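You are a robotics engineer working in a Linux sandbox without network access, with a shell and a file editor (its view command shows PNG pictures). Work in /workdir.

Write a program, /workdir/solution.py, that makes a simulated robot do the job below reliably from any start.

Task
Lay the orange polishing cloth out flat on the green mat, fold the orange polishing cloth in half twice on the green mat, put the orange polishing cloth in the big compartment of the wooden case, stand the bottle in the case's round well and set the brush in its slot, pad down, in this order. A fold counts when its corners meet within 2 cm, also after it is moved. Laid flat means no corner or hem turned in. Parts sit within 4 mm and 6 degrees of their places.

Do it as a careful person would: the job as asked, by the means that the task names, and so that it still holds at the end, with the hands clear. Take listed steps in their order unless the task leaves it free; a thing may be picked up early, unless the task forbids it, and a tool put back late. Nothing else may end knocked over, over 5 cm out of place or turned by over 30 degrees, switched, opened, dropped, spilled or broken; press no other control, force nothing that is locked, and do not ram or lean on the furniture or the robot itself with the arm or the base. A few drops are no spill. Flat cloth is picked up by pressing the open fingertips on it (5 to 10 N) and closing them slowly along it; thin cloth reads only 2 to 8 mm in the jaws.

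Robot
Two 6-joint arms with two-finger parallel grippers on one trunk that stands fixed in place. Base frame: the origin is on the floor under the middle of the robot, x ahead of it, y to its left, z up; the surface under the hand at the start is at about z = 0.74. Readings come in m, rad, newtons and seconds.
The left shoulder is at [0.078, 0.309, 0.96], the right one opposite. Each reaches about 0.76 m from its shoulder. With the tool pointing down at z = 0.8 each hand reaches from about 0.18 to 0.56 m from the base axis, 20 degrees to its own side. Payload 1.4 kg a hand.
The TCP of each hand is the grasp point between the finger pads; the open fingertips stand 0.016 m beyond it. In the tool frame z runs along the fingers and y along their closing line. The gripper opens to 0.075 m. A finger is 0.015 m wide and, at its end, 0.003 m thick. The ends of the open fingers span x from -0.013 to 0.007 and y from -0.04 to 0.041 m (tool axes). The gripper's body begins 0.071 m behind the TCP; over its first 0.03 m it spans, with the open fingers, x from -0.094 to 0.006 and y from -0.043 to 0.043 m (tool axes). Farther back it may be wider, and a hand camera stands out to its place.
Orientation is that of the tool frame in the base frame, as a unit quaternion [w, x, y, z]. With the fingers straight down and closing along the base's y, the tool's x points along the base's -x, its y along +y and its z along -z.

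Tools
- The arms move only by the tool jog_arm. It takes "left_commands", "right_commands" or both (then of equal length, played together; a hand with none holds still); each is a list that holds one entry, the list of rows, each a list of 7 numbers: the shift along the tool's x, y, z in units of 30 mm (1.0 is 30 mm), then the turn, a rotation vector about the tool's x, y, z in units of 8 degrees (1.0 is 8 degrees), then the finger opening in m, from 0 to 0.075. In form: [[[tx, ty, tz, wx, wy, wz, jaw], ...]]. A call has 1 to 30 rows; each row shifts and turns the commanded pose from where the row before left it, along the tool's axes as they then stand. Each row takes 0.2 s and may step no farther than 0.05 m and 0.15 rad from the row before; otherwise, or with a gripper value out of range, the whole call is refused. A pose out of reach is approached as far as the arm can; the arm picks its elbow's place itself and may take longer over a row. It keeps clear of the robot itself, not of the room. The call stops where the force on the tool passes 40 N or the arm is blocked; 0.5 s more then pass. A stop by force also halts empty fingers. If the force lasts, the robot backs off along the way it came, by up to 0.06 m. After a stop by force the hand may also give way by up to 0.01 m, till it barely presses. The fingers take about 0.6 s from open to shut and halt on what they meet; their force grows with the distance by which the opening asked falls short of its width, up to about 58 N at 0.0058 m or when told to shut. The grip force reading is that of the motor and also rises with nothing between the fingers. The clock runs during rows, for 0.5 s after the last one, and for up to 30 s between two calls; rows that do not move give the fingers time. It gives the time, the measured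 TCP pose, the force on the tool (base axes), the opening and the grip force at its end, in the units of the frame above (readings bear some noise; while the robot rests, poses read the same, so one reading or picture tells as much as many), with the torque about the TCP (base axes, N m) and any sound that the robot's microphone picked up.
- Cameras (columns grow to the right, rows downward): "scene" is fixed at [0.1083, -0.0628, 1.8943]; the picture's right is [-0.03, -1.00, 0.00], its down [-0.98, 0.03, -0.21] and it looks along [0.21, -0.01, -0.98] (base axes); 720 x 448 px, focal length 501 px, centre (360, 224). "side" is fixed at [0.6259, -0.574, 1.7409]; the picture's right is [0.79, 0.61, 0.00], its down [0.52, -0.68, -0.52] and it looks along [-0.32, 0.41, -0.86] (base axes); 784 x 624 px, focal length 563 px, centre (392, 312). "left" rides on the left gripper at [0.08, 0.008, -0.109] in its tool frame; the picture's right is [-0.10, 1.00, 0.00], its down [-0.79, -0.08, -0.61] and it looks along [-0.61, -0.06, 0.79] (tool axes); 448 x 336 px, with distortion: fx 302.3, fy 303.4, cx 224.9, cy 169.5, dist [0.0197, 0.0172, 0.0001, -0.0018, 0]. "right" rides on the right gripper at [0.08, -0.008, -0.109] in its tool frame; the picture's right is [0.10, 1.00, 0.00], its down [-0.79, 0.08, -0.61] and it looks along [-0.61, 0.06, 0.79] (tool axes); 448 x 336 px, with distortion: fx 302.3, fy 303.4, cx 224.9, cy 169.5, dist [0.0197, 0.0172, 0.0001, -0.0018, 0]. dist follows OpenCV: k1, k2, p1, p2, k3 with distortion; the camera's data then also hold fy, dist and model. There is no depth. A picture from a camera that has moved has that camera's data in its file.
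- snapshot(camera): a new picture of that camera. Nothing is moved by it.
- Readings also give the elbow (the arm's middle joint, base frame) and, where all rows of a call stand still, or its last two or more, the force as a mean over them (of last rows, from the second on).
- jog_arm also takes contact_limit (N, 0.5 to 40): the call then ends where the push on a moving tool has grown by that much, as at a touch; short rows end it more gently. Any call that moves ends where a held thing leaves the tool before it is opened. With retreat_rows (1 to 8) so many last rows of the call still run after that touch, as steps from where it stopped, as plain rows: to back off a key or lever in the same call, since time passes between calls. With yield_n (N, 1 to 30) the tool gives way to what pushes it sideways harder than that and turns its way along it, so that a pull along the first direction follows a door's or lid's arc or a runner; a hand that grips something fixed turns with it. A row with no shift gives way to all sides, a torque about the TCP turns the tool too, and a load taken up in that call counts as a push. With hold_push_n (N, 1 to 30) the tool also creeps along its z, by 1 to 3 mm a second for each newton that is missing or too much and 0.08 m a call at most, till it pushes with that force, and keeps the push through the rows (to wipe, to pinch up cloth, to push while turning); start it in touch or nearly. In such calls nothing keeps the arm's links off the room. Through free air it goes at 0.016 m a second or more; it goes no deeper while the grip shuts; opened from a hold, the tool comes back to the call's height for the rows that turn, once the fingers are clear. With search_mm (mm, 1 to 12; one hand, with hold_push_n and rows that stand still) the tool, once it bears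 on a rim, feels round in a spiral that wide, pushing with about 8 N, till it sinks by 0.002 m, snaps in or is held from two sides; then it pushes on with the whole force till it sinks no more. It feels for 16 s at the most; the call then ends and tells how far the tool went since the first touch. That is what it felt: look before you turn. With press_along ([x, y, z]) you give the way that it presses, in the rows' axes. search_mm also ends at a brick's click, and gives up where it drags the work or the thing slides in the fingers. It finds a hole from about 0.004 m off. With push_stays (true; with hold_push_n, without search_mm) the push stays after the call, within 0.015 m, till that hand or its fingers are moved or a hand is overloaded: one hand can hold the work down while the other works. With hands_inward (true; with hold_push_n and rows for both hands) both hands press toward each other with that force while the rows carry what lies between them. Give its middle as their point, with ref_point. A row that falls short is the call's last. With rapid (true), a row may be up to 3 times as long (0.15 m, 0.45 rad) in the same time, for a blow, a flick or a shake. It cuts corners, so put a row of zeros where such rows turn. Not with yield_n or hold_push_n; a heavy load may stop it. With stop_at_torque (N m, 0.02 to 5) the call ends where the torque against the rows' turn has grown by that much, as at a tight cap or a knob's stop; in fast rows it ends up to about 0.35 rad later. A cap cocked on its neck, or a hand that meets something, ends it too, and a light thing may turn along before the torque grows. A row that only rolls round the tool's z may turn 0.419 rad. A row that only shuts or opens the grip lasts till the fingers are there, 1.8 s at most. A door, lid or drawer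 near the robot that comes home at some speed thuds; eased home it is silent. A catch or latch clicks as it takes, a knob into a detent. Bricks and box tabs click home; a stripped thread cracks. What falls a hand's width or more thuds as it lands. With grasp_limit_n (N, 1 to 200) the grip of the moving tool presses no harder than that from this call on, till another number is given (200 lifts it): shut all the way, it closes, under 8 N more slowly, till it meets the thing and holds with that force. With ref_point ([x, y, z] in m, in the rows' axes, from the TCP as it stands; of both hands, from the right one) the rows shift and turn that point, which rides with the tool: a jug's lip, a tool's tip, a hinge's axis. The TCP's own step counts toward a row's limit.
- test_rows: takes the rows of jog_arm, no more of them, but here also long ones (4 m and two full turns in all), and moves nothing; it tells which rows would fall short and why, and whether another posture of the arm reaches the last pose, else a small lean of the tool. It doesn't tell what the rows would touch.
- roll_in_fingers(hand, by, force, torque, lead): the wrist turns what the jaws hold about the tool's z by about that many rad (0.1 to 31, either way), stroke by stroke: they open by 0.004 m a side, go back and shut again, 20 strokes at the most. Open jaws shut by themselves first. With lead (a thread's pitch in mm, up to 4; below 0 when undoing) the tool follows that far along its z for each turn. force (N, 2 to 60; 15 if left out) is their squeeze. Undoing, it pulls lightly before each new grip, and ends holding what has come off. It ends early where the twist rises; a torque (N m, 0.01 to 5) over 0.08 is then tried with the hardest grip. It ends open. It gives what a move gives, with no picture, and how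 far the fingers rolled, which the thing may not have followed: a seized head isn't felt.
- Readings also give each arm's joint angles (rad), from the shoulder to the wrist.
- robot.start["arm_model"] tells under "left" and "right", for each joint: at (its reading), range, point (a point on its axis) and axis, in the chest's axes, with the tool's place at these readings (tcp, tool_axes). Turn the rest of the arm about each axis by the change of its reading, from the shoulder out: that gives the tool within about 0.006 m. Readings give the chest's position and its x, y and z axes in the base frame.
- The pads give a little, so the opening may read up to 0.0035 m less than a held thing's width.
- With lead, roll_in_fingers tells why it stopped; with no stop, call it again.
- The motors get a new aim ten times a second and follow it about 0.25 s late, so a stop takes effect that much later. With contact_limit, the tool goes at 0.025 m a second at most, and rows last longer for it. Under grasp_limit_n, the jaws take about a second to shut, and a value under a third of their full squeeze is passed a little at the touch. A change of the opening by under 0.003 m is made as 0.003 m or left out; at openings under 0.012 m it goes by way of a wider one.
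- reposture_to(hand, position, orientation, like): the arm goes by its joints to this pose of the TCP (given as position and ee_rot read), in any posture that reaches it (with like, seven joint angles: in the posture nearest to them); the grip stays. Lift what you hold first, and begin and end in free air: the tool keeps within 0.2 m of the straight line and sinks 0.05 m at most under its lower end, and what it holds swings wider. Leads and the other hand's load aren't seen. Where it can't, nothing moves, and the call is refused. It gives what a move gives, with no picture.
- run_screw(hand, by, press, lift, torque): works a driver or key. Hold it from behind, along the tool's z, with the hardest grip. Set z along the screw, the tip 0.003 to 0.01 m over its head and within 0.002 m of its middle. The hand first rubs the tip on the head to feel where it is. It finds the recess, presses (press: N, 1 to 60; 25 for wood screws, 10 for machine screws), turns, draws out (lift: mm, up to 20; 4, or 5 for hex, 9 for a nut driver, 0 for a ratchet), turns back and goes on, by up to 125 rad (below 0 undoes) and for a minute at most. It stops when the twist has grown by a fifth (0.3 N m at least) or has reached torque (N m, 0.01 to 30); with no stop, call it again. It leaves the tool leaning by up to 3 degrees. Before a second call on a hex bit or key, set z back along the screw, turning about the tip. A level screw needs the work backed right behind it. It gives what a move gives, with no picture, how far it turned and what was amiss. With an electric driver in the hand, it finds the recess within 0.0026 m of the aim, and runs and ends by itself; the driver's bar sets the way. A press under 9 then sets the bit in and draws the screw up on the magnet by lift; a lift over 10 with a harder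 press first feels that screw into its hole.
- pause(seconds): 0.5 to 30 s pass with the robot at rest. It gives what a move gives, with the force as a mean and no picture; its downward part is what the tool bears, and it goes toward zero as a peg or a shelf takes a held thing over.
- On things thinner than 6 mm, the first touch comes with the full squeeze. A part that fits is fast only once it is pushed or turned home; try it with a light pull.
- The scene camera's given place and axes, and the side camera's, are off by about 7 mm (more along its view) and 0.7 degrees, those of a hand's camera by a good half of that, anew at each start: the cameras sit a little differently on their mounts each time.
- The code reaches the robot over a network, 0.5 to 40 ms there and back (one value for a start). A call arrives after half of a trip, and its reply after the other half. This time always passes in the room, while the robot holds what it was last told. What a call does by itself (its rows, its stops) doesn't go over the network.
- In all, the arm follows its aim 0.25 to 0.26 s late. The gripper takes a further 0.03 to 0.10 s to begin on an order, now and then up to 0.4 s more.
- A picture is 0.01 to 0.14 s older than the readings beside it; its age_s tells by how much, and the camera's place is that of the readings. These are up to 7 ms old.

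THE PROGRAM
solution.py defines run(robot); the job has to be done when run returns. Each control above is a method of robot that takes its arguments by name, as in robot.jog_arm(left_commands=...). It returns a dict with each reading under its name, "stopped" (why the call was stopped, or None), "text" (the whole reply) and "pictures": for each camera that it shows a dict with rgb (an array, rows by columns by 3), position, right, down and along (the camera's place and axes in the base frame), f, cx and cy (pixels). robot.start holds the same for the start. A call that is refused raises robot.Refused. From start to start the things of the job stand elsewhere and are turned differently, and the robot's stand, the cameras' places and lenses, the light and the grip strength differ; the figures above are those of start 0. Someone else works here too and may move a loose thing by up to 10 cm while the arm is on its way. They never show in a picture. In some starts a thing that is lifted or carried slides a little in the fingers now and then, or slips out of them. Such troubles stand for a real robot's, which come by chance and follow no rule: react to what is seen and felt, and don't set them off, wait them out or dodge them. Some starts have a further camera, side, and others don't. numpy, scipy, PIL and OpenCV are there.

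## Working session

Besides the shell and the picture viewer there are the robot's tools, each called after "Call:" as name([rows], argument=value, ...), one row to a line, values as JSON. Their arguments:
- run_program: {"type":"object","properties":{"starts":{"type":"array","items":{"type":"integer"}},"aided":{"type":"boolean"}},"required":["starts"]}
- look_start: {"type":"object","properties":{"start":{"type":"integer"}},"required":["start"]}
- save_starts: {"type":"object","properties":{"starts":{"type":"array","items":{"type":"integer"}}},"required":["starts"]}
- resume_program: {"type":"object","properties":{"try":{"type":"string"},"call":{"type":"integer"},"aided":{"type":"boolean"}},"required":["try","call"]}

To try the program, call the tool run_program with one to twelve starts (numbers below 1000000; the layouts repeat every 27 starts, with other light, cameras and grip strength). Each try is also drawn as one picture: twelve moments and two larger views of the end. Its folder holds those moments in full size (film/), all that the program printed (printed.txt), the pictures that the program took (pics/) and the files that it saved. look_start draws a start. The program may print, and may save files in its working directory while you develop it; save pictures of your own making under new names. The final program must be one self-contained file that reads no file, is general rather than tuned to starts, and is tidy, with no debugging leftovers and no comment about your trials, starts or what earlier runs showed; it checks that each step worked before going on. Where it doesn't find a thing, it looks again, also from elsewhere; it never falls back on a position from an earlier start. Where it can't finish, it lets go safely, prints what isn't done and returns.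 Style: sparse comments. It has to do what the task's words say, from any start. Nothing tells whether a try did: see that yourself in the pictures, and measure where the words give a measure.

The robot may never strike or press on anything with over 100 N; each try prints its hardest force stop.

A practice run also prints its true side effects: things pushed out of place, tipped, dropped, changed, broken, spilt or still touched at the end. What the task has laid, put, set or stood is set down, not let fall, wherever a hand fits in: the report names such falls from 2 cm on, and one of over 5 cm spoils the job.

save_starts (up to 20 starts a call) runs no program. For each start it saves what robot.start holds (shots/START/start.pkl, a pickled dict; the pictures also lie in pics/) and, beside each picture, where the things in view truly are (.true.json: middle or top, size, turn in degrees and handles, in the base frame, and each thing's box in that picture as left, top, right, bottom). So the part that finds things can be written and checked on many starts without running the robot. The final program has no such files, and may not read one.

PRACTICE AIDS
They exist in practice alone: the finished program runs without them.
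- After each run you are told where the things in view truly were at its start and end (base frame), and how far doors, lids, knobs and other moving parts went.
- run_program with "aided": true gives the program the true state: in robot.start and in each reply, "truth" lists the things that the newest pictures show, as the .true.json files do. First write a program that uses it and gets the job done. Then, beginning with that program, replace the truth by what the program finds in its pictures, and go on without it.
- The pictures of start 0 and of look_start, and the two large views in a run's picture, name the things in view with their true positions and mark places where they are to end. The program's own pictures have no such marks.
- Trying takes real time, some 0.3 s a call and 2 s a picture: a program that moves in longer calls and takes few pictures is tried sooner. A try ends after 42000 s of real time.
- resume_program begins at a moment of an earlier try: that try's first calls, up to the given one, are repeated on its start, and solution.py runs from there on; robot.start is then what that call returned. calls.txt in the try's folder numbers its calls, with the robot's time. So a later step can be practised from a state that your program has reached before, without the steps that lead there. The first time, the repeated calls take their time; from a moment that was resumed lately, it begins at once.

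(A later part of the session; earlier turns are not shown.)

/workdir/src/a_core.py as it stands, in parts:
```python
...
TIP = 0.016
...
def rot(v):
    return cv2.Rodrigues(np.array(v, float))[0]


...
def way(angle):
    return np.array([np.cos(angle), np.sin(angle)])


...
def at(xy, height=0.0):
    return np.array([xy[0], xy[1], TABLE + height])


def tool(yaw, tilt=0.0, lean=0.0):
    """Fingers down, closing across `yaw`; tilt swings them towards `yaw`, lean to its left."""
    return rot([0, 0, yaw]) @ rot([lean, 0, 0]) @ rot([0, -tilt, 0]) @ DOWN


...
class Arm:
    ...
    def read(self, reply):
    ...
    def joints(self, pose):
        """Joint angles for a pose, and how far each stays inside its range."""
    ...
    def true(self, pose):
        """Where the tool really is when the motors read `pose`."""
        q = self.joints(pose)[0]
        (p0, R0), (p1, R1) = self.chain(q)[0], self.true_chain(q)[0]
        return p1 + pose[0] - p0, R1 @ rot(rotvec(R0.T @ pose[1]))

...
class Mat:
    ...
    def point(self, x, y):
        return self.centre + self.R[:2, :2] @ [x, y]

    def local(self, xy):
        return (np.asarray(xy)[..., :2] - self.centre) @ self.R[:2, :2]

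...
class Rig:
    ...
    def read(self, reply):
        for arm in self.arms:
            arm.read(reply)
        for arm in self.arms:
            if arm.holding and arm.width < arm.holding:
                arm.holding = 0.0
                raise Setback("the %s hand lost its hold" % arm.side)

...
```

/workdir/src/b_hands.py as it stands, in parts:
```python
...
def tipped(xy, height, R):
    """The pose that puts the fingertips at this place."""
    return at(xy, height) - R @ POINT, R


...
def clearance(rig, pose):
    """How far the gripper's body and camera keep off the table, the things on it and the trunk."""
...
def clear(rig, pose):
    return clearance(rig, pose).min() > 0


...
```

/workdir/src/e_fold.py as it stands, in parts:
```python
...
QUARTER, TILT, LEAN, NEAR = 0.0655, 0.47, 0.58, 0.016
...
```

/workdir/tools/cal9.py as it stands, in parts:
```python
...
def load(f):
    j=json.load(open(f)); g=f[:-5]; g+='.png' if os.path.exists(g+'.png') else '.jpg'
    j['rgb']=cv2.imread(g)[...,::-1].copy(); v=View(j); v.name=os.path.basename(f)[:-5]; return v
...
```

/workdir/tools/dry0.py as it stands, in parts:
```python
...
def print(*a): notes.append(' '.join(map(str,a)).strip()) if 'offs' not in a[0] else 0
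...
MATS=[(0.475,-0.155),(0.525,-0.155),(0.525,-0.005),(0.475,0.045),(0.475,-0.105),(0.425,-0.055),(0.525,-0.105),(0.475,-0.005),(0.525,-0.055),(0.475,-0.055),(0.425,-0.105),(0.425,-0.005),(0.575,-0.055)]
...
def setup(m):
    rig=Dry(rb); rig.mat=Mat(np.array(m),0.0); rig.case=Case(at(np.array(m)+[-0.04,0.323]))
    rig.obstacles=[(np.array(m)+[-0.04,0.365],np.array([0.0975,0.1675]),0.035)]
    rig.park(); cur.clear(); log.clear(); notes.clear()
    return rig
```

```bash
cd /workdir && cat src/d_spread.py && cat src/c_see.py
```

```text
# ---------------------------------------------------------------- spreading the cloth

HEM = 0.008
ONE_LAYER = 0.0025


def survey(rig, arms=()):
    views = rig.overview() + [rig.look(arm) for arm in arms]
    shape = Shape(views, Grid(rig.mat.point(0, -0.1), 0.48, 0.0015), rig.obstacles)
    keep(rig, 'survey', views)  # DEV
    return shape


def search(rig):
    """Looks for the cloth with the fixed cameras, then with each hand; None if the left hand has fetched it."""
    spots = ((rig.right, (0, -0.3)), (rig.right, (-0.15, -0.1)), (rig.right, (0.15, -0.4)), (rig.left, (-0.15, 0.1)),
             (rig.left, (0.15, 0.2)), (rig.left, (0, 0.5)))
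    shape = survey(rig)
    if shape.area < 0.003 and fetch(rig):
        return None
    for arm, spot in spots:
        if shape.area > 0.001:
            return shape
        xy = rig.mat.point(*spot)
        shape = Shape([inspect(rig, arm, at(xy), 0.25)], Grid(xy, 0.3, 0.0015), rig.obstacles)
        rig.park()
    raise Failed("the cloth is not to be seen")


def lane(rig):
    """Where across the mat both arms work best."""
    return np.clip(-rig.mat.centre[1], -0.035, 0.035)


def inside(xy, inward, closing, gap):
    """The spot nearest to a corner at which both open fingertips stand on the cloth."""
    sides = [way(heading(inward) + turn) for turn in (-np.pi / 4, np.pi / 4)]
    return xy + sum(u * (HEM + 0.003 * abs(cross(u, closing)) + gap / 2 * abs(u @ closing)) for u in sides)


def closer(rig, arm, xy, inward, within=0.015):
    """The corner near `xy` as the hand's camera shows it, or None if there is no cloth there."""
    view = rig.look(arm)
    close = Shape([view], Grid(xy, 0.09, 0.0007), rig.obstacles)
    keep(rig, 'close', [view], xy=xy, corner=True)  # DEV
    if close.area < 0.001 or np.linalg.norm(close.ring - xy, axis=1).min() > 0.04:
        return None
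    for c in close.corners:
        if norm(c.xy - xy) < within and c.known > 0.5 and c.blunt < 0.01:
            return c.xy, c.inward
    return close.ring[np.argmin(np.linalg.norm(close.ring - xy, axis=1))], inward


def take(rig, corners, gap=GAP, slack=0.7, single=False):
    """Each arm pinches its corner (xy, inward, turn), the ridge being turned from the corner's middle line."""
    depth = dict.fromkeys(corners, 0.0)

    def places(arms):
        found = {}
        for arm in arms:
            xy, inward, turn = corners[arm]
            xy, ridge = xy + depth[arm] * inward, heading(inward) + turn
            R = pinch_tool(rig, arm, inside(xy, inward, way(ridge + np.pi / 2), gap), ridge, slack,
                           0.3 * (len(corners) - 1))
            if R is None:
                print('   no tool', arm.side, mm(xy - rig.mat.centre))  # DEV
                return None
            found[arm] = inside(xy, inward, R[:2, 1], gap), R
            arm.body = wrap(heading(inward) - facing(R))
        return found

    corners = dict(corners)
    for attempt in range(3):
        arms = [arm for arm in corners if not arm.holding]
        plan = places(arms)
        if plan is None or not hover(rig, {arm: ((xy + corners[arm][0]) / 2, R) for arm, (xy, R) in plan.items()}, gap):
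            return False
        for arm in arms:
            seen = closer(rig, arm, *corners[arm][:2])
            if seen is None:
                print('   not there')  # DEV
                return False
            corners[arm] = (*seen, corners[arm][2])
        plan = places(arms)
        if plan is None:
            return False
        if pinch(rig, plan, gap) is None:
            return False
        for arm in arms: d = np.linalg.norm(_data[-1]['own'][:, :2] - corners[arm][0], axis=1); print('   take', arm.side, mm(corners[arm][0] - rig.mat.centre), 'c%d miss %d' % (d.argmin(), 1000 * d.min()), 'body %.1f tilt %.2f gap %d' % (arm.body, np.arccos(-plan[arm][1][2, 2]), gap * 1000), 'w %d' % (arm.width * 1e4))  # DEV
        again = [arm for arm in arms if not arm.holding or single and attempt < 2 and arm.width > ONE_LAYER]
        if not again:
            return True
        gap = min(gap + 0.01 * any(not arm.holding for arm in again), 0.06)
        for arm in again:
            depth[arm] += 0.02 * bool(arm.holding)
        let_go(rig, again, gap)
    return False


def release(rig, arms):
    let_go(rig, arms)
    rig.park(*arms)


def put_down(rig):
    """Lowers whatever cloth the hands hold to the mat before they let go."""
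    arms = [arm for arm in rig.arms if arm.holding]
    if arms:
        middle = np.mean([tip(arm)[:2] for arm in arms], 0)
        shift = rig.mat.point(*np.clip(rig.mat.local(middle), (-0.08, -0.3), (0.1, 0.08))) - middle
        carry(rig, {arm: [[*(tip(arm)[:2] + shift), height, facing(arm.aim[1])] for height in (tip(arm)[2], 0.015)]
                    for arm in arms})
    release(rig, rig.arms)


def trail(rig, arm, length):
    """Lets the cloth hang from one hand and draws it out on the table, its tail towards the other arm."""
    mat, s = rig.mat, arm.sign
    start = mat.point(-0.09, -0.12 * s + (s < 0) * 0.03)
    start[1] = np.clip(start[1], -0.18, 0.06)
    along = unit([np.interp(mat.centre[0], (0.5, 0.575), (0.42, 0.42 if s > 0 else 0.1)), 0.9 * s])
    yaw = heading(-along) - arm.body
    carry(rig, {arm: [[*(tip(arm)[:2] + start) / 2, 0.28, yaw], [*start, 0.35, yaw]]}, rest=2)
    carry(rig, {arm: [[*(start + along * 0.12), length - 0.04, yaw],
                      [*(start + along * (length + 0.07)), 0.035 + 0.015 * s, yaw]]}, speed=0.15, least=0.45, skew=0.6)


def sweep(rig, span, path, inward, **options):
    """Takes both hands abreast through waypoints (x on the mat, height)."""
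    paths = {arm: [[*rig.mat.point(x, lane(rig) + arm.sign * span / 2), height, -arm.sign * inward - arm.body]
                   for x, height in path] for arm in rig.arms}

    def room(leaning):
        return min(apart({arm: reach(rig, arm, w[:2], w[2], w[3], *leaning) for arm, w in zip(paths, stop)})
                   for stop in zip(*paths.values()))

    leanings = (0.4, 0), (0.45, 0.4), (0.5, 0.8), (0.7, 0.4), (0.8, 0.8)
    least, skew = next((leaning for leaning in leanings if room(leaning) > 0.025), None) or max(leanings, key=room)
    carry(rig, paths, least=least, skew=skew, **options)


def between(rig):
    return norm((tip(rig.left) - tip(rig.right))[:2])


def hang(rig, span, x, inward):
    sweep(rig, min(between(rig), span), [(0.0, 0.22)], inward)
    sweep(rig, span, [(x, 0.225)], inward, rest=2)
    say(rig, '  hang %.3f of %.3f' % (between(rig), span))  # DEV


def lay_away(rig, inward):
    """Draws the cloth down on the mat away from the robot, which brings its lowest corners to the front."""
    span = between(rig) + 0.012
    hang(rig, span, -0.14, inward)
    sweep(rig, span, [(-0.05, 0.165), (0.085, 0.015)], inward, speed=0.15)


def lay_flat(rig):
    """Draws the cloth towards the robot till its near hem hangs over the table's edge, where it falls open."""
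    span, inward = min(between(rig) + 0.02, 0.238), np.pi / 4
    hang(rig, span, 0.12, inward)
    sweep(rig, span, [(0.02, 0.165), (-0.08, 0.08)], inward, speed=0.15)
    sweep(rig, span, [(-0.12, 0.05), (rig.edge, 0.04), (rig.edge - 0.01, 0.015)], inward, speed=0.15)
    shape = survey(rig, rig.arms)
    lying = np.where(shape.mask, rig.mat.local(shape.grid.xy)[..., 0] - rig.edge, 0).max(0)
    say(rig, '  lying %d' % (1e3 * np.median(lying[lying > 0]) if lying.any() else 0))  # DEV
    if (lying > 0.66 * SIDE).sum() <= (lying > 0).sum() / 2:
        lay_away(rig, inward)
    release(rig, rig.arms)


def draw_up(rig, shape):
    """Drags the cloth by its far corners from the table's edge to the middle of the mat."""
    corners = shape.box()[0]
    half = np.array([SIDE, min(norm(corners[1, 1] - corners[1, -1]) + 0.008, SIDE)]) / 2
    if half[1] > 0.08:
        drag_corners(rig, corners, half, (1, 1), (1, -1))
    return survey(rig)


def corner_goal(rig, half, key):
    centre = np.interp(norm(rig.mat.centre - rig.left.base), (0.58, 0.62), (-0.007, -0.016)), lane(rig)
    return rig.mat.point(*(centre + (half + 0.002) * np.array(key)))


def drag_corners(rig, corners, half, *keys):
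    stroke(rig, {arm: (corners[key] - 0.014 * np.array(key), corner_goal(rig, half, key) - 0.014 * np.array(key))
                 for arm, key in zip(rig.arms, keys)})


def first_hold(rig, shape, tried):
    for c, arm in product(shape.corners, (rig.right, rig.left)):
        fresh = all(norm(c.xy - xy) > 0.015 for xy in tried)
        if fresh and c.known > 0.5 and pinch_tool(rig, arm, c.xy + 0.03 * c.inward, heading(c.inward)) is not None:
            tried.append(c.xy)
            return take(rig, {arm: (c.xy, c.inward, 0)}, 0.042)
    tried.clear()
    return False


def take_top(rig, arms, xy, floor=0.0):
    """Pinches the cloth away from its rim, where the upper layer comes up alone."""
    for arm in arms:
        pose = reach(rig, arm, xy, floor, arm.bearing(xy), 0.1)
        if arm.margin(pose) > 0.05 and pose[1][2, 2] < -0.7:
            arm.body = 0.0
            rig.swing({arm: reach(rig, arm, xy, 0.09, arm.bearing(xy), np.arccos(-pose[1][2, 2]))}, jaw=0.04)
            return pinch(rig, {arm: (xy, pose[1])}, 0.04, 5.0, floor + 0.003, 0.02)
    return False


def take_tail(rig, holder):
    """The free hand takes the corner that is farthest from the other one's hold."""
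    length = 0.27
    for _ in range(3):
        trail(rig, holder, length)
        shape, grip = survey(rig), tip(holder)[:2]
        must(shape.area > 0.001, "the cloth is hidden")
        far = np.linalg.norm(shape.ring - grip, axis=1)
        say(rig, 'trail %s far %.3f' % (holder.side, far.max()))  # DEV
        if far.max() < 0.17:
            break
        tails = [(c.xy, c.inward) for c in shape.corners if norm(c.xy - grip) > far.max() - 0.03]
        xy, inward = tails[0] if tails else (shape.ring[np.argmax(far)], shape.inward[np.argmax(far)])
        if take(rig, {rig.other(holder): (xy, inward, 0)}, 0.04):
            return True
        release(rig, [rig.other(holder)])
        length = np.clip(far.max() - 0.015, 0.19, 0.3)
    return False


def open_out(rig, holder):
    """The holder changes over to a corner next to the other hand's; the cloth is then laid down by these two."""
    lay_away(rig, np.pi / 2)
    holder, free = rig.other(holder), holder
    let_go(rig, [free])
    peer(rig, free, rig.mat.point(0, lane(rig)))
    shape, grip = survey(rig, [free]), tip(holder)[:2]
    say(rig, 'folded')  # DEV
    print('   corners', [(mm(c.xy - rig.mat.centre), mm(norm(c.xy - grip)), round(float(c.cost), 1), round(float(max(u @ unit(grip - c.xy) for u in c.sides)), 2), 'T' if np.linalg.norm(own(rig)[:, :2] - c.xy, axis=1).min() < 0.01 else '') for c in shape.corners[:3]])  # DEV
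    c = next((c for c in shape.corners if 0.14 < norm(c.xy - grip) < 0.26 and c.xy[0] < grip[0] - 0.07), None)
    if c and take(rig, {free: (c.xy, c.inward, np.pi / 4 * np.sign(cross(c.inward, grip - c.xy)))}, single=True):
        lay_flat(rig)


def peer(rig, arm, xy):
    """Turns the hand's camera on this place from the arm's own side, clear of the other hand."""
    for tilt in (0.0, 0.15, 0.3, 0.45):
        R = tool(arm.bearing(xy) - 0.5 * arm.sign, tilt)
        pose = at(xy) - R @ (arm.lens + 0.33 * unit([-0.6, 0, 0.8])), R
        if arm.margin(pose) > 0.05 and clear(rig, pose) and apart({arm: pose, rig.other(arm): rig.other(arm).aim}) > 0.04:
            return rig.swing({arm: pose})
    return rig.park(arm)


def stretch(rig, shape):
    """Drags the corners, two opposite ones at a time, to where those of the flat cloth belong."""
    done, misfits = None, []
    for _ in range(4):
        misfits.append(shape.misfit(FLAT)[2])
        corners, _ = shape.box()
        moves = {key: corner_goal(rig, SIDE / 2, key) - xy for key, xy in corners.items()}
        say(rig, '  stretch misfit %d moves %d' % (1000 * shape.misfit(FLAT, 0.004)[2], 1000 * max(map(norm, moves.values()))))  # DEV
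        if done and is_flat(rig, shape) or len(misfits) > 2 and misfits[-1] > 0.6 * misfits[-3]:
            break
        done = -done if done else max((1, -1), key=lambda k: moves[-k, 1] @ [-k, 1] + moves[k, -1] @ [k, -1])
        drag_corners(rig, corners, SIDE / 2, (-done, 1), (done, -1))
        shape = survey(rig)
        must(shape.area > 0.5 * SIDE ** 2, "the cloth has been rumpled")
    return shape


def is_flat(rig, shape):
    centre, yaw, misfit = shape.misfit(FLAT, rig.curl)
    return (misfit < 0.0065 and abs(yaw - rig.mat.yaw) < 0.12 and abs(rig.mat.local(centre)[1] - lane(rig)) < 0.02
            and (np.abs(rig.mat.local(shape.ring)) < MAT_HALF).all())


def relay(rig, shape, turn_over=False):
    """Takes a half spread cloth by its near edge and lays it anew."""
    corners, _ = shape.box()
    ahead = heading(corners[-1, 1] - corners[-1, -1]) - np.pi / 2
    say(rig, 'relay %d' % turn_over)  # DEV
    taken = take(rig, {arm: (corners[-1, arm.sign], way(ahead - arm.sign * np.pi / 4), -arm.sign * np.pi / 4)
                       for arm in rig.arms}, slack=0.6)
    if taken and turn_over:
        lay_away(rig, np.pi / 4)
        release(rig, rig.arms)
    elif taken:
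        lay_flat(rig)
    return taken


def spread(rig, layered):
    """Works the cloth open till it lies flat. If it keeps tucking a corner under, it is turned over."""
    tried, relays, trails = [], 0, 0
    for _ in range(60):
        try:
            holder = next((arm for arm in rig.arms if arm.holding), None)
            if holder and trails < 3:
                release(rig, [rig.other(holder)])
                relays, trails = 0, trails + 1
                layered = not take_tail(rig, holder)
                if not layered:
                    open_out(rig, holder)
                    continue
            put_down(rig)
            trails, shape = 0, search(rig)
            if shape is None:
                continue
            local = rig.mat.local(shape.ring)
            hung = local[:, 0].min() < rig.edge + 0.008 and np.abs(local[:, 1]).max() < 0.25
            if hung:
                say(rig, 'over1')  # DEV
                shape = draw_up(rig, shape)
                must(shape.area > 0.001, "the cloth is hidden")
            say(rig, 'free area %.2f stray %d' % (shape.area / SIDE ** 2, 1000 * shape.box()[1]))  # DEV
            if shape.area > 0.9 * SIDE ** 2 and shape.box()[1] < 0.02:
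                shape = stretch(rig, shape)
            if is_flat(rig, shape):
                return shape
            if hung and shape.misfit(FLAT, 0.02)[2] < 0.0065:
                rig.curl, relays = min(rig.curl + 0.0015, 0.012), 0
                relay(rig, shape, turn_over=True)
            elif shape.area > 0.6 * SIDE ** 2 and relays < 2 + 2 * (shape.area > 0.92 * SIDE ** 2):
                relays += 1 if relay(rig, shape, hung and relays == 2) else 2
            elif not (layered and take_top(rig, rig.arms[::-1], shape.deepest())):
                release(rig, rig.arms)
                layered = not first_hold(rig, survey(rig) if layered else shape, tried)
        except Setback as setback:
            print("Trying again:", setback)
    raise Failed("the cloth would not lie flat")


# ---------------------------------------------------------------- seeing the cloth

SIDE = 0.25
FLAT, STRIP, SQUARE = (SIDE, SIDE), (SIDE / 2, SIDE), (SIDE / 2, SIDE / 2)


def grow(mask, size):
    return cv2.dilate(mask.astype(np.uint8), np.ones((size, size), np.uint8)) > 0


def cloth_pixels(view, dimmest=-1.2):
    """Masks of the cloth and of the bare table or mat; everything else hides the table."""
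    red, yellow, light = np.moveaxis(chroma(view.rgb) - view.wood, -1, 0)
    cloth = (red > 0.09 + 0.3 * np.maximum(yellow, 0)) & (light > dimmest)
    mat = red < -0.42
    border = grow(cloth, 5) & grow(mat, 5)
    cloth |= border & (red > -0.1) & (yellow > -0.25) & ~grow(~cloth & ~border & (np.abs(red) < 0.1), 3)
    bare = (mat | border | (np.abs(red - 0.3 * yellow) < 0.1) & (yellow > -0.17) & (light > -1.1)) & ~cloth
    return cloth & (view.hidden == 0), bare & (view.hidden == 0)


class Corner:
    """A bend of the outline, with straight lines fitted to both its sides."""

    def __init__(self, shape, index):
        ring, step = shape.ring, shape.spacing
        self.index = index
        self.sides, self.lengths, lines, rough, known = [], [], [], [], []
        for sense in (1, -1):
            run = (index + sense * np.arange(int(0.27 / step))) % len(ring)
            near = slice(int(0.007 / step), int(0.034 / step))
            mean, along = fit_line(ring[run[near]])
            lines.append((mean, along))
            rough.append(np.std(cross(along, ring[run[near]] - mean)))
            known.append(shape.sure[run[:near.stop]].mean())
            length = 0.034
            while length < 0.26 and shape.sure[run[int(length / step)]]:
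                points = ring[run[near.start:int((length + 0.008) / step)]]
                mean, along = fit_line(points)
                if np.abs(cross(along, points - mean)).max() > 0.002 + 0.015 * length:
                    break
                length += 0.008
            self.sides.append(lines[-1][1])
            self.lengths.append(length)
        (p, u), (q, v) = lines
        self.angle = np.arccos(np.clip(u @ v, -1, 1))
        self.xy = p + u * cross(q - p, v) / cross(u, v) if abs(cross(u, v)) > 0.3 else ring[index]
        self.inward = unit(u + v)
        self.blunt = np.linalg.norm(ring - self.xy, axis=1).min()
        self.rough, self.known = max(rough), min(known)
        self.cost = ((self.angle - np.pi / 2) / 0.17) ** 2 + (self.blunt / (0.001 + shape.grain)) ** 2
        self.cost += (self.rough / 0.0007) ** 2 + 10 * (1 - self.known) + sum(0.03 / n for n in self.lengths)


def cross(a, b):
    return a[..., 0] * b[..., 1] - a[..., 1] * b[..., 0]


def fit_line(points):
    mean = points.mean(0)
    along = np.linalg.svd(points - mean, full_matrices=False)[2][0]
    return mean, along * np.sign(along @ (points[-1] - points[0]) + 1e-12)


class Shape:
    """The cloth's outline on the table, as these views show it."""

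    def __init__(self, views, grid, hidden=(), height=0.001, dimmest=-1.2):
        self.grid, points = grid, grid.points(height)
        seen, free = [], []
        for view in views:
            cloth, bare = cloth_pixels(view, dimmest)
            seen.append(view.sample(cv2.GaussianBlur(cloth.astype(np.float32), (0, 0), 0.6), points))
            free.append(view.sample(cv2.GaussianBlur(bare.astype(np.float32), (0, 0), 0.6), points))
        self.grain = min(norm(v.pos - points[len(points) // 2, len(points) // 2]) / v.K[0, 0] for v in views)
        self.bare = np.max(free, 0) > 0.5
        mask = (np.max(seen, 0) > 0.5) & ~self.bare
        for centre, half, _ in hidden:
            mask &= (np.abs(grid.xy - centre) > half).any(-1)
        self.mask = ndi.binary_fill_holes(largest(ndi.binary_opening(mask, iterations=1)))
        self.area = self.mask.sum() * grid.step ** 2
        self.corners = []
        if self.area < 0.001:
            return
        self.centre = grid.xy[self.mask].mean(0)
        ring = cv2.findContours(self.mask.astype(np.uint8), cv2.RETR_EXTERNAL, cv2.CHAIN_APPROX_NONE)[0][0][:, 0, ::-1]
        ring = ndi.gaussian_filter1d(grid.origin + ring * grid.step, 1.0, axis=0, mode="wrap")
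        run = np.r_[0, np.cumsum(np.linalg.norm(np.roll(ring, -1, 0) - ring, axis=1))]
        self.spacing = 0.001
        even = np.arange(0, run[-1], self.spacing)
        ring = np.stack([np.interp(even, run, np.r_[c, c[0]]) for c in ring.T], 1)
        self.ring = ring = ring if cross(ring, np.roll(ring, -1, 0)).sum() > 0 else ring[::-1]
        along = unit(np.roll(ring, -8, 0) - np.roll(ring, 8, 0))
        self.inward = np.c_[-along[:, 1], along[:, 0]]
        self.sure = grid.value(self.bare, ring - self.inward * (0.002 + 1.5 * self.grain)) > 0.5
        ahead, behind = unit(np.roll(ring, -18, 0) - ring), unit(ring - np.roll(ring, 18, 0))
        bend = np.arctan2(cross(behind, ahead), (behind * ahead).sum(1))
        peaks = np.nonzero((bend > 0.6) & (bend == ndi.maximum_filter1d(bend, 25, mode="wrap")))[0]
        self.corners = sorted((Corner(self, i) for i in peaks), key=lambda c: c.cost)

    def depth(self):
        """How far each place lies inside the outline."""
        return (ndi.distance_transform_edt(self.mask) - ndi.distance_transform_edt(~self.mask)) * self.grid.step

    def deepest(self, among=True):
        return self.grid.xy.reshape(-1, 2)[np.argmax(self.depth() * among)]

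    def box(self):
        """The four outermost points, by their signs along x and y, and how far the outline strays from their sides."""
        yaw = wrap(np.radians(cv2.minAreaRect(self.ring.astype(np.float32))[2]), np.pi / 2)
        keys = (1, 1), (-1, 1), (-1, -1), (1, -1)
        points = np.array([self.ring[np.argmax(self.ring @ way(yaw + heading(key)))] for key in keys])
        outside = cross(self.ring[:, None] - points, unit(np.roll(points, -1, 0) - points)).max(1)
        return dict(zip(keys, points)), np.abs(outside).max()

    def misfit(self, size, curl=0.0):
        """The pose of the rectangle of this size that fits best, and the outline's greatest distance from it.
        Corners that curl up look short, so they get this allowance."""
        centre, half = self.centre, np.array(size) / 2
        yaw = wrap(np.radians(cv2.minAreaRect(self.ring.astype(np.float32))[2]), np.pi / 2)
        for _ in range(4):
            axes = rot([0, 0, yaw])[:2, :2]
            local = (self.ring - centre) @ axes
            over = np.abs(local) - half
            out = axes.T[np.argmax(over, 1)] * np.sign(local[np.arange(len(local)), np.argmax(over, 1)])[:, None]
            step = np.linalg.lstsq(np.c_[out, cross(self.ring - centre, out)], over.max(1), rcond=None)[0]
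            centre, yaw = centre + step[:2], yaw + step[2]
        blunt = [np.linalg.norm(local - half * key, axis=1).min() - self.grain for key in product((-1, 1), repeat=2)]
        stray = np.abs(over.max(1)) - curl * (over.min(1) > -0.03)
        return centre, yaw, max(stray.max(), max(blunt) - curl)

    def fits(self, size, within):
        return self.area > 0.7 * size[0] * size[1] and self.misfit(size)[2] < within
```

```bash
cd /workdir && cat tools/dry0.py && grep -n "def inspect" -A22 src/*_things.py src/g_stow.py | head -40; python3 - <<'E'
import json,glob
for s in (0,1,14):
    f=glob.glob(f'/workdir/shots/{s}/**/*.true.json',recursive=True)
    if f:
        for x in json.load(open(f[0])) if isinstance(json.load(open(f[0])),list) else json.load(open(f[0])).get('things',[]):
            print(s,{k:v for k,v in x.items() if k in('name','centre','top','size','yaw')})
E
```

```text
import sys,pickle,numpy as np,re
src=''.join(open(f'/workdir/src/{p}.py').read() for p in 'a_core b_hands c_see d_spread e_fold f_things g_stow'.split())
exec(src)
import builtins
notes=[]; V=1
def print(*a): notes.append(' '.join(map(str,a)).strip()) if 'offs' not in a[0] else 0
def all3(*a): pass
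def shot(*a): pass
def mm(v): return np.round(np.asarray(v)*1000).astype(int).tolist()
last=[]
def keep(*a,**k): pass
def unmoved(*a): return True
def must(ok,what=''):
    if not ok: notes.append('MUST '+what)
start=pickle.load(open('/workdir/shots/0/start.pkl','rb'))
class RB: pass
rb=RB(); rb.start=start
MATS=[(0.475,-0.155),(0.525,-0.155),(0.525,-0.005),(0.475,0.045),(0.475,-0.105),(0.425,-0.055),(0.525,-0.105),(0.475,-0.005),(0.525,-0.055),(0.475,-0.055),(0.425,-0.105),(0.425,-0.005),(0.575,-0.055)]
log=[]; cur=[]; full={}
def say(rig,what,*a,**k):
    if cur:
        c=np.array(cur); full[what]=c; log.append((what,c[:,0].min(),c[:,1].min(),c[:,2].min(),c[:,3].min())); cur.clear()
class Dry(Rig):
    def look(s,c): pass
    def send(s,plan,**o):
        for i in range(max(map(len,plan.values()))):
            for a,st in plan.items():
                a.command,a.jaw=st[min(i,len(st)-1)]; a.reading=a.command; a.width=max(a.jaw,0.002)
            cur.append([*(a.joints(a.command)[1].min() if a in plan else 9 for a in s.arms),apart({a:a.aim for a in s.arms}),min(clearance(s,raised(a.aim,0.006+max(0,-(a.aim[0]+a.aim[1]@POINT)[2]+TABLE))).min()>-0.005 for a in s.arms)])
        return True
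class Sh:
    def __init__(s,c,yaw,size):
        s.c,s.yaw=np.array(c),yaw; last.append(s); h=np.array(size)/2
        t=np.linspace(-1,1,30); s.ring=s.c+np.vstack([np.c_[t*h[0],0*t+k*h[1]] for k in(1,-1)]+[np.c_[0*t+k*h[0],t*h[1]] for k in (1,-1)])@rot([0,0,yaw])[:2,:2].T
    def box(s): return {k:s.c+rot([0,0,s.yaw])[:2,:2]@(np.array(k)*0.125) for k in product((1,-1),repeat=2)},0
    def misfit(s,size): return s.c,s.yaw,0.003
def setup(m):
    rig=Dry(rb); rig.mat=Mat(np.array(m),0.0); rig.case=Case(at(np.array(m)+[-0.04,0.323]))
    rig.obstacles=[(np.array(m)+[-0.04,0.365],np.array([0.0975,0.1675]),0.035)]
    rig.park(); cur.clear(); log.clear(); notes.clear()
    return rig
src/g_stow.py:5:def inspect(rig, arm, point, height=0.15):
src/g_stow.py-6-    """A picture from the hand, taken as steeply over the point as the arm can."""
src/g_stow.py-7-    for tilt in np.arange(-0.1, 1.0, 0.05):
src/g_stow.py-8-        R = tool(arm.bearing(point), tilt)
src/g_stow.py-9-        sight, p = R @ unit([-0.42, 0, 1]), point - R @ arm.lens
src/g_stow.py-10-        pose = p + sight * (TABLE + height - (p + R @ POINT)[2]) / sight[2], R
src/g_stow.py-11-        if arm.margin(pose) > 0.1 and clear(rig, pose):
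src/g_stow.py-12-            break
src/g_stow.py-13-    rig.swing({arm: pose})
src/g_stow.py-14-    return rig.look(arm)
src/g_stow.py-15-
src/g_stow.py-16-
src/g_stow.py-17-def vantages(rig):
src/g_stow.py-18-    """Ever new sets of pictures: from the fixed cameras, then from the hand at several places."""
src/g_stow.py-19-    for spot in (None, None, (0, 0.3), (0, 0.5), (0.15, 0.55), (0.15, 0.3), None):
src/g_stow.py-20-        if spot is None:
src/g_stow.py-21-            rig.park()
src/g_stow.py-22-            yield rig.overview() + [rig.look(rig.left)]
src/g_stow.py-23-        else:
src/g_stow.py-24-            yield [inspect(rig, rig.left, at(rig.mat.point(*spot)), 0.22)]
src/g_stow.py-25-
src/g_stow.py-26-
src/g_stow.py-27-def locate_case(rig):
0 {'name': 'orange polishing cloth', 'centre': [0.447, -0.444, 0.756]}
0 {'name': 'green mat', 'top': [0.475, -0.155, 0.74], 'size': [0.36, 0.3], 'yaw': -90.0}
0 {'name': 'big compartment of the wooden case', 'top': [0.435, 0.198, 0.75], 'size': [0.166, 0.166], 'yaw': -90.0}
0 {'name': 'cleaner bottle', 'centre': [0.5, 0.435, 0.789], 'size': [0.034, 0.034, 0.098], 'yaw': -43.0}
0 {'name': 'record brush', 'centre': [0.399, 0.332, 0.76], 'size': [0.03, 0.096, 0.03], 'yaw': -81.0}
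0 {'name': 'cleaning job tray', 'centre': [0.435, 0.21, 0.747], 'size': [0.335, 0.195, 0.014], 'yaw': -90.0}
0 {'name': 'wooden case', 'centre': [0.435, 0.168, 0.758], 'size': [0.236, 0.176, 0.026], 'yaw': -90.0}
1 {'name': 'orange polishing cloth', 'centre': [0.497, -0.466, 0.757]}
1 {'name': 'green mat', 'top': [0.525, -0.155, 0.74], 'size': [0.36, 0.3], 'yaw': -90.0}
1 {'name': 'big compartment of the wooden case', 'top': [0.485, 0.198, 0.75], 'size': [0.166, 0.166], 'yaw': -90.0}
1 {'name': 'cleaner bottle', 'centre': [0.554, 0.421, 0.789], 'size': [0.034, 0.034, 0.098], 'yaw': 162.0}
1 {'name': 'record brush', 'centre': [0.449, 0.332, 0.76], 'size': [0.03, 0.096, 0.03], 'yaw': -81.0}
1 {'name': 'cleaning job tray', 'centre': [0.485, 0.21, 0.747], 'size': [0.335, 0.195, 0.014], 'yaw': -90.0}
1 {'name': 'wooden case', 'centre': [0.485, 0.168, 0.758], 'size': [0.236, 0.176, 0.026], 'yaw': -90.0}
14 {'name': 'orange polishing cloth', 'centre': [0.465, -0.309, 0.757]}
14 {'name': 'green mat', 'top': [0.525, -0.055, 0.74], 'size': [0.36, 0.3], 'yaw': -90.0}
14 {'name': 'big compartment of the wooden case', 'top': [0.485, 0.298, 0.75], 'size': [0.166, 0.166], 'yaw': -90.0}
14 {'name': 'cleaner bottle', 'centre': [0.523, 0.543, 0.789], 'size': [0.034, 0.034, 0.098], 'yaw': -73.0}
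14 {'name': 'record brush', 'centre': [0.449, 0.432, 0.76], 'size': [0.03, 0.096, 0.03], 'yaw': -81.0}
14 {'name': 'cleaning job tray', 'centre': [0.485, 0.31, 0.747], 'size': [0.335, 0.195, 0.014], 'yaw': -90.0}
14 {'name': 'wooden case', 'centre': [0.485, 0.268, 0.758], 'size': [0.236, 0.176, 0.026], 'yaw': -90.0}
```

```bash
cd /workdir && cat > tools/dry4.py <<'E'
exec(open('/workdir/tools/dry0.py').read())
PATH=[(-0.2,0.12,0.45),(-0.12,0.092,0.55),(-0.075,0.07,0.55),(-0.035,0.045,0.5),(0,0.022,0.35)]
def pose(arm, middle, height, yaw, roll):
    frame = rot([0, 0, yaw]) @ rot([-roll, 0, 0])
    offset = frame @ [0, arm.sign * NEAR / 2, 0]
    R = frame @ tool(0, TILT, -arm.sign * LEAN)
    return tipped(middle + offset[:2], height + offset[2], R)
def wedge_margin(rig,centre,yaw):
    arm=rig.left; inner=centre+0.035*way(yaw+np.pi/2); stack=0.006
    def closing(width, tilt):
        lean = np.arcsin(min(stack / (width + 0.003), 0.55))
        R, toe = tool(yaw, tilt, -lean), np.array([min(0.005, 0.04 * tilt - 0.003), -width / 2, TIP])
        return (at(inner, min(stack, np.sin(lean) * (width + 0.003))) - R @ toe, R)
    return max((min(0.12,*(arm.joints(closing(w,t))[1].min() if clear(rig,closing(w,t)) else -1 for w in (0.036,0.006))),-t) for t in np.arange(0,0.65,0.1))
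for m in [MATS[i] for i in (1,12,0,3,11,8)]:
  rig=setup(m)
  for d in (1,-1):
    out=[]
    for psi in (0,0.3,0.5,0.7,0.9):
        best=None
        r=0.066*(abs(np.cos(psi))+abs(np.sin(psi)))+0.004
        for sx in np.linspace(-0.15+r,0.03,6):
          for sy in np.linspace(-0.18+r,0.18-r,11):
            c=rig.mat.point(sx,sy); crease=c+d*0.06*way(psi+np.pi/2)
            st=rig.mat.local(crease-0.2*d*way(psi+np.pi/2))
            if st[1]+0.066*np.sin(psi)>0.18: continue
            ps=[(a,pose(a,crease+d*s*way(psi+np.pi/2),h,psi,d*roll)) for s,h,roll in PATH for a in rig.arms]
            lay=min(min(a.joints(p)[1].min(),5*clearance(rig,p)[1:].min()+0.1) for a,p in ps)
            if best and lay<best[0]: continue
            w=wedge_margin(rig,c,psi-np.pi/2)
            sc=min(lay,w[0]+0.05+0.05*w[1])
            if best is None or sc>best[0]: best=(sc,lay,w,sx,sy,min(clearance(rig,p)[0] for a,p in ps))
        out.append('%.1f: lay %.2f w %.2f/%.1f @%d,%d c%d'%(psi,best[1],best[2][0],-best[2][1],1000*best[3],1000*best[4],1000*best[5]))
    builtins.print(m,d,' | '.join(out))
E
time python3 tools/dry4.py
```

```text
(0.525, -0.155) 1 0.0: lay 0.60 w -1.00/0.3 @-79,44 c-12 | 0.3: lay 0.23 w -0.89/0.5 @-63,0 c11 | 0.5: lay 0.14 w -0.57/0.5 @-56,0 c11 | 0.7: lay 0.05 w -0.24/0.5 @-53,0 c11 | 0.9: lay 0.01 w 0.12/0.5 @-53,16 c11
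(0.525, -0.155) -1 0.0: lay -0.69 w -1.00/0.6 @-79,-65 c11 | 0.3: lay -0.44 w -0.89/0.5 @-63,0 c11 | 0.5: lay -0.61 w -0.57/0.5 @-56,0 c11 | 0.7: lay -0.77 w -0.24/0.5 @-53,0 c11 | 0.9: lay -0.66 w -0.49/0.2 @-53,33 c11
(0.575, -0.055) 1 0.0: lay 0.49 w -1.00/0.3 @-79,44 c-12 | 0.3: lay 0.50 w -0.94/0.5 @-63,0 c11 | 0.5: lay 0.19 w -0.63/0.5 @-56,0 c11 | 0.7: lay -0.13 w -0.29/0.5 @-53,0 c11 | 0.9: lay -0.40 w -0.17/0.5 @-53,-66 c11
(0.575, -0.055) -1 0.0: lay -0.53 w -1.00/0.6 @-79,-109 c11 | 0.3: lay -0.06 w -0.94/0.5 @-63,0 c11 | 0.5: lay -0.22 w -0.63/0.5 @-56,0 c11 | 0.7: lay -0.40 w -0.29/0.5 @-53,0 c11 | 0.9: lay -0.93 w 0.08/0.5 @-53,16 c11
(0.475, -0.155) 1 0.0: lay 0.43 w -0.78/0.5 @-79,22 c0 | 0.3: lay 0.35 w -0.48/0.5 @-63,0 c11 | 0.5: lay 0.32 w -0.18/0.5 @-56,0 c11 | 0.7: lay 0.27 w 0.11/0.5 @-53,0 c11 | 0.9: lay 0.16 w 0.12/0.4 @-36,16 c11
(0.475, -0.155) -1 0.0: lay 0.18 w -0.78/0.5 @-79,22 c11 | 0.3: lay -0.21 w -0.48/0.5 @-63,0 c11 | 0.5: lay -0.37 w -0.18/0.5 @-56,0 c11 | 0.7: lay -0.39 w -0.50/0.2 @-53,16 c11 | 0.9: lay -0.40 w -0.10/0.2 @-53,33 c11
(0.475, 0.045) 1 0.0: lay 0.43 w -0.10/0.5 @-79,22 c0 | 0.3: lay 0.22 w 0.12/0.5 @-63,-18 c11 | 0.5: lay 0.19 w 0.12/0.4 @-56,-51 c11 | 0.7: lay 0.27 w 0.12/0.3 @-53,-66 c11 | 0.9: lay 0.20 w 0.12/0.3 @-36,-83 c11
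(0.475, 0.045) -1 0.0: lay 0.43 w -0.10/0.5 @-79,22 c11 | 0.3: lay 0.31 w 0.12/0.5 @-63,-18 c11 | 0.5: lay 0.25 w 0.12/0.4 @-56,-51 c11 | 0.7: lay 0.21 w 0.12/0.2 @-53,0 c11 | 0.9: lay -0.01 w 0.12/0.2 @-53,-66 c11
(0.425, -0.005) 1 0.0: lay 0.18 w 0.12/0.5 @-79,0 c11 | 0.3: lay 0.20 w 0.12/0.5 @-44,-56 c11 | 0.5: lay 0.16 w 0.12/0.4 @-39,-69 c11 | 0.7: lay 0.18 w 0.12/0.2 @-19,0 c11 | 0.9: lay 0.23 w 0.12/0.3 @13,-83 c11
(0.425, -0.005) -1 0.0: lay 0.18 w 0.12/0.5 @-79,0 c11 | 0.3: lay 0.16 w 0.12/0.4 @-44,0 c11 | 0.5: lay 0.18 w 0.12/0.4 @-21,-34 c11 | 0.7: lay 0.21 w 0.12/0.3 @-3,-16 c11 | 0.9: lay 0.14 w 0.12/0.0 @-53,16 c11
(0.525, -0.055) 1 0.0: lay 0.43 w -0.77/0.2 @-79,109 c-12 | 0.3: lay 0.47 w -0.49/0.5 @-63,0 c11 | 0.5: lay 0.43 w -0.20/0.5 @-56,0 c11 | 0.7: lay 0.25 w 0.11/0.5 @-53,0 c11 | 0.9: lay 0.01 w 0.12/0.5 @-53,-66 c11
(0.525, -0.055) -1 0.0: lay 0.54 w -0.75/0.5 @-79,22 c11 | 0.3: lay 0.21 w -0.49/0.5 @-63,0 c11 | 0.5: lay 0.07 w -0.20/0.5 @-56,0 c11 | 0.7: lay -0.07 w 0.11/0.5 @-53,0 c11 | 0.9: lay -0.45 w -0.15/0.2 @-53,33 c11
real	0m6.450s
user	0m6.283s
sys	0m0.120s
```

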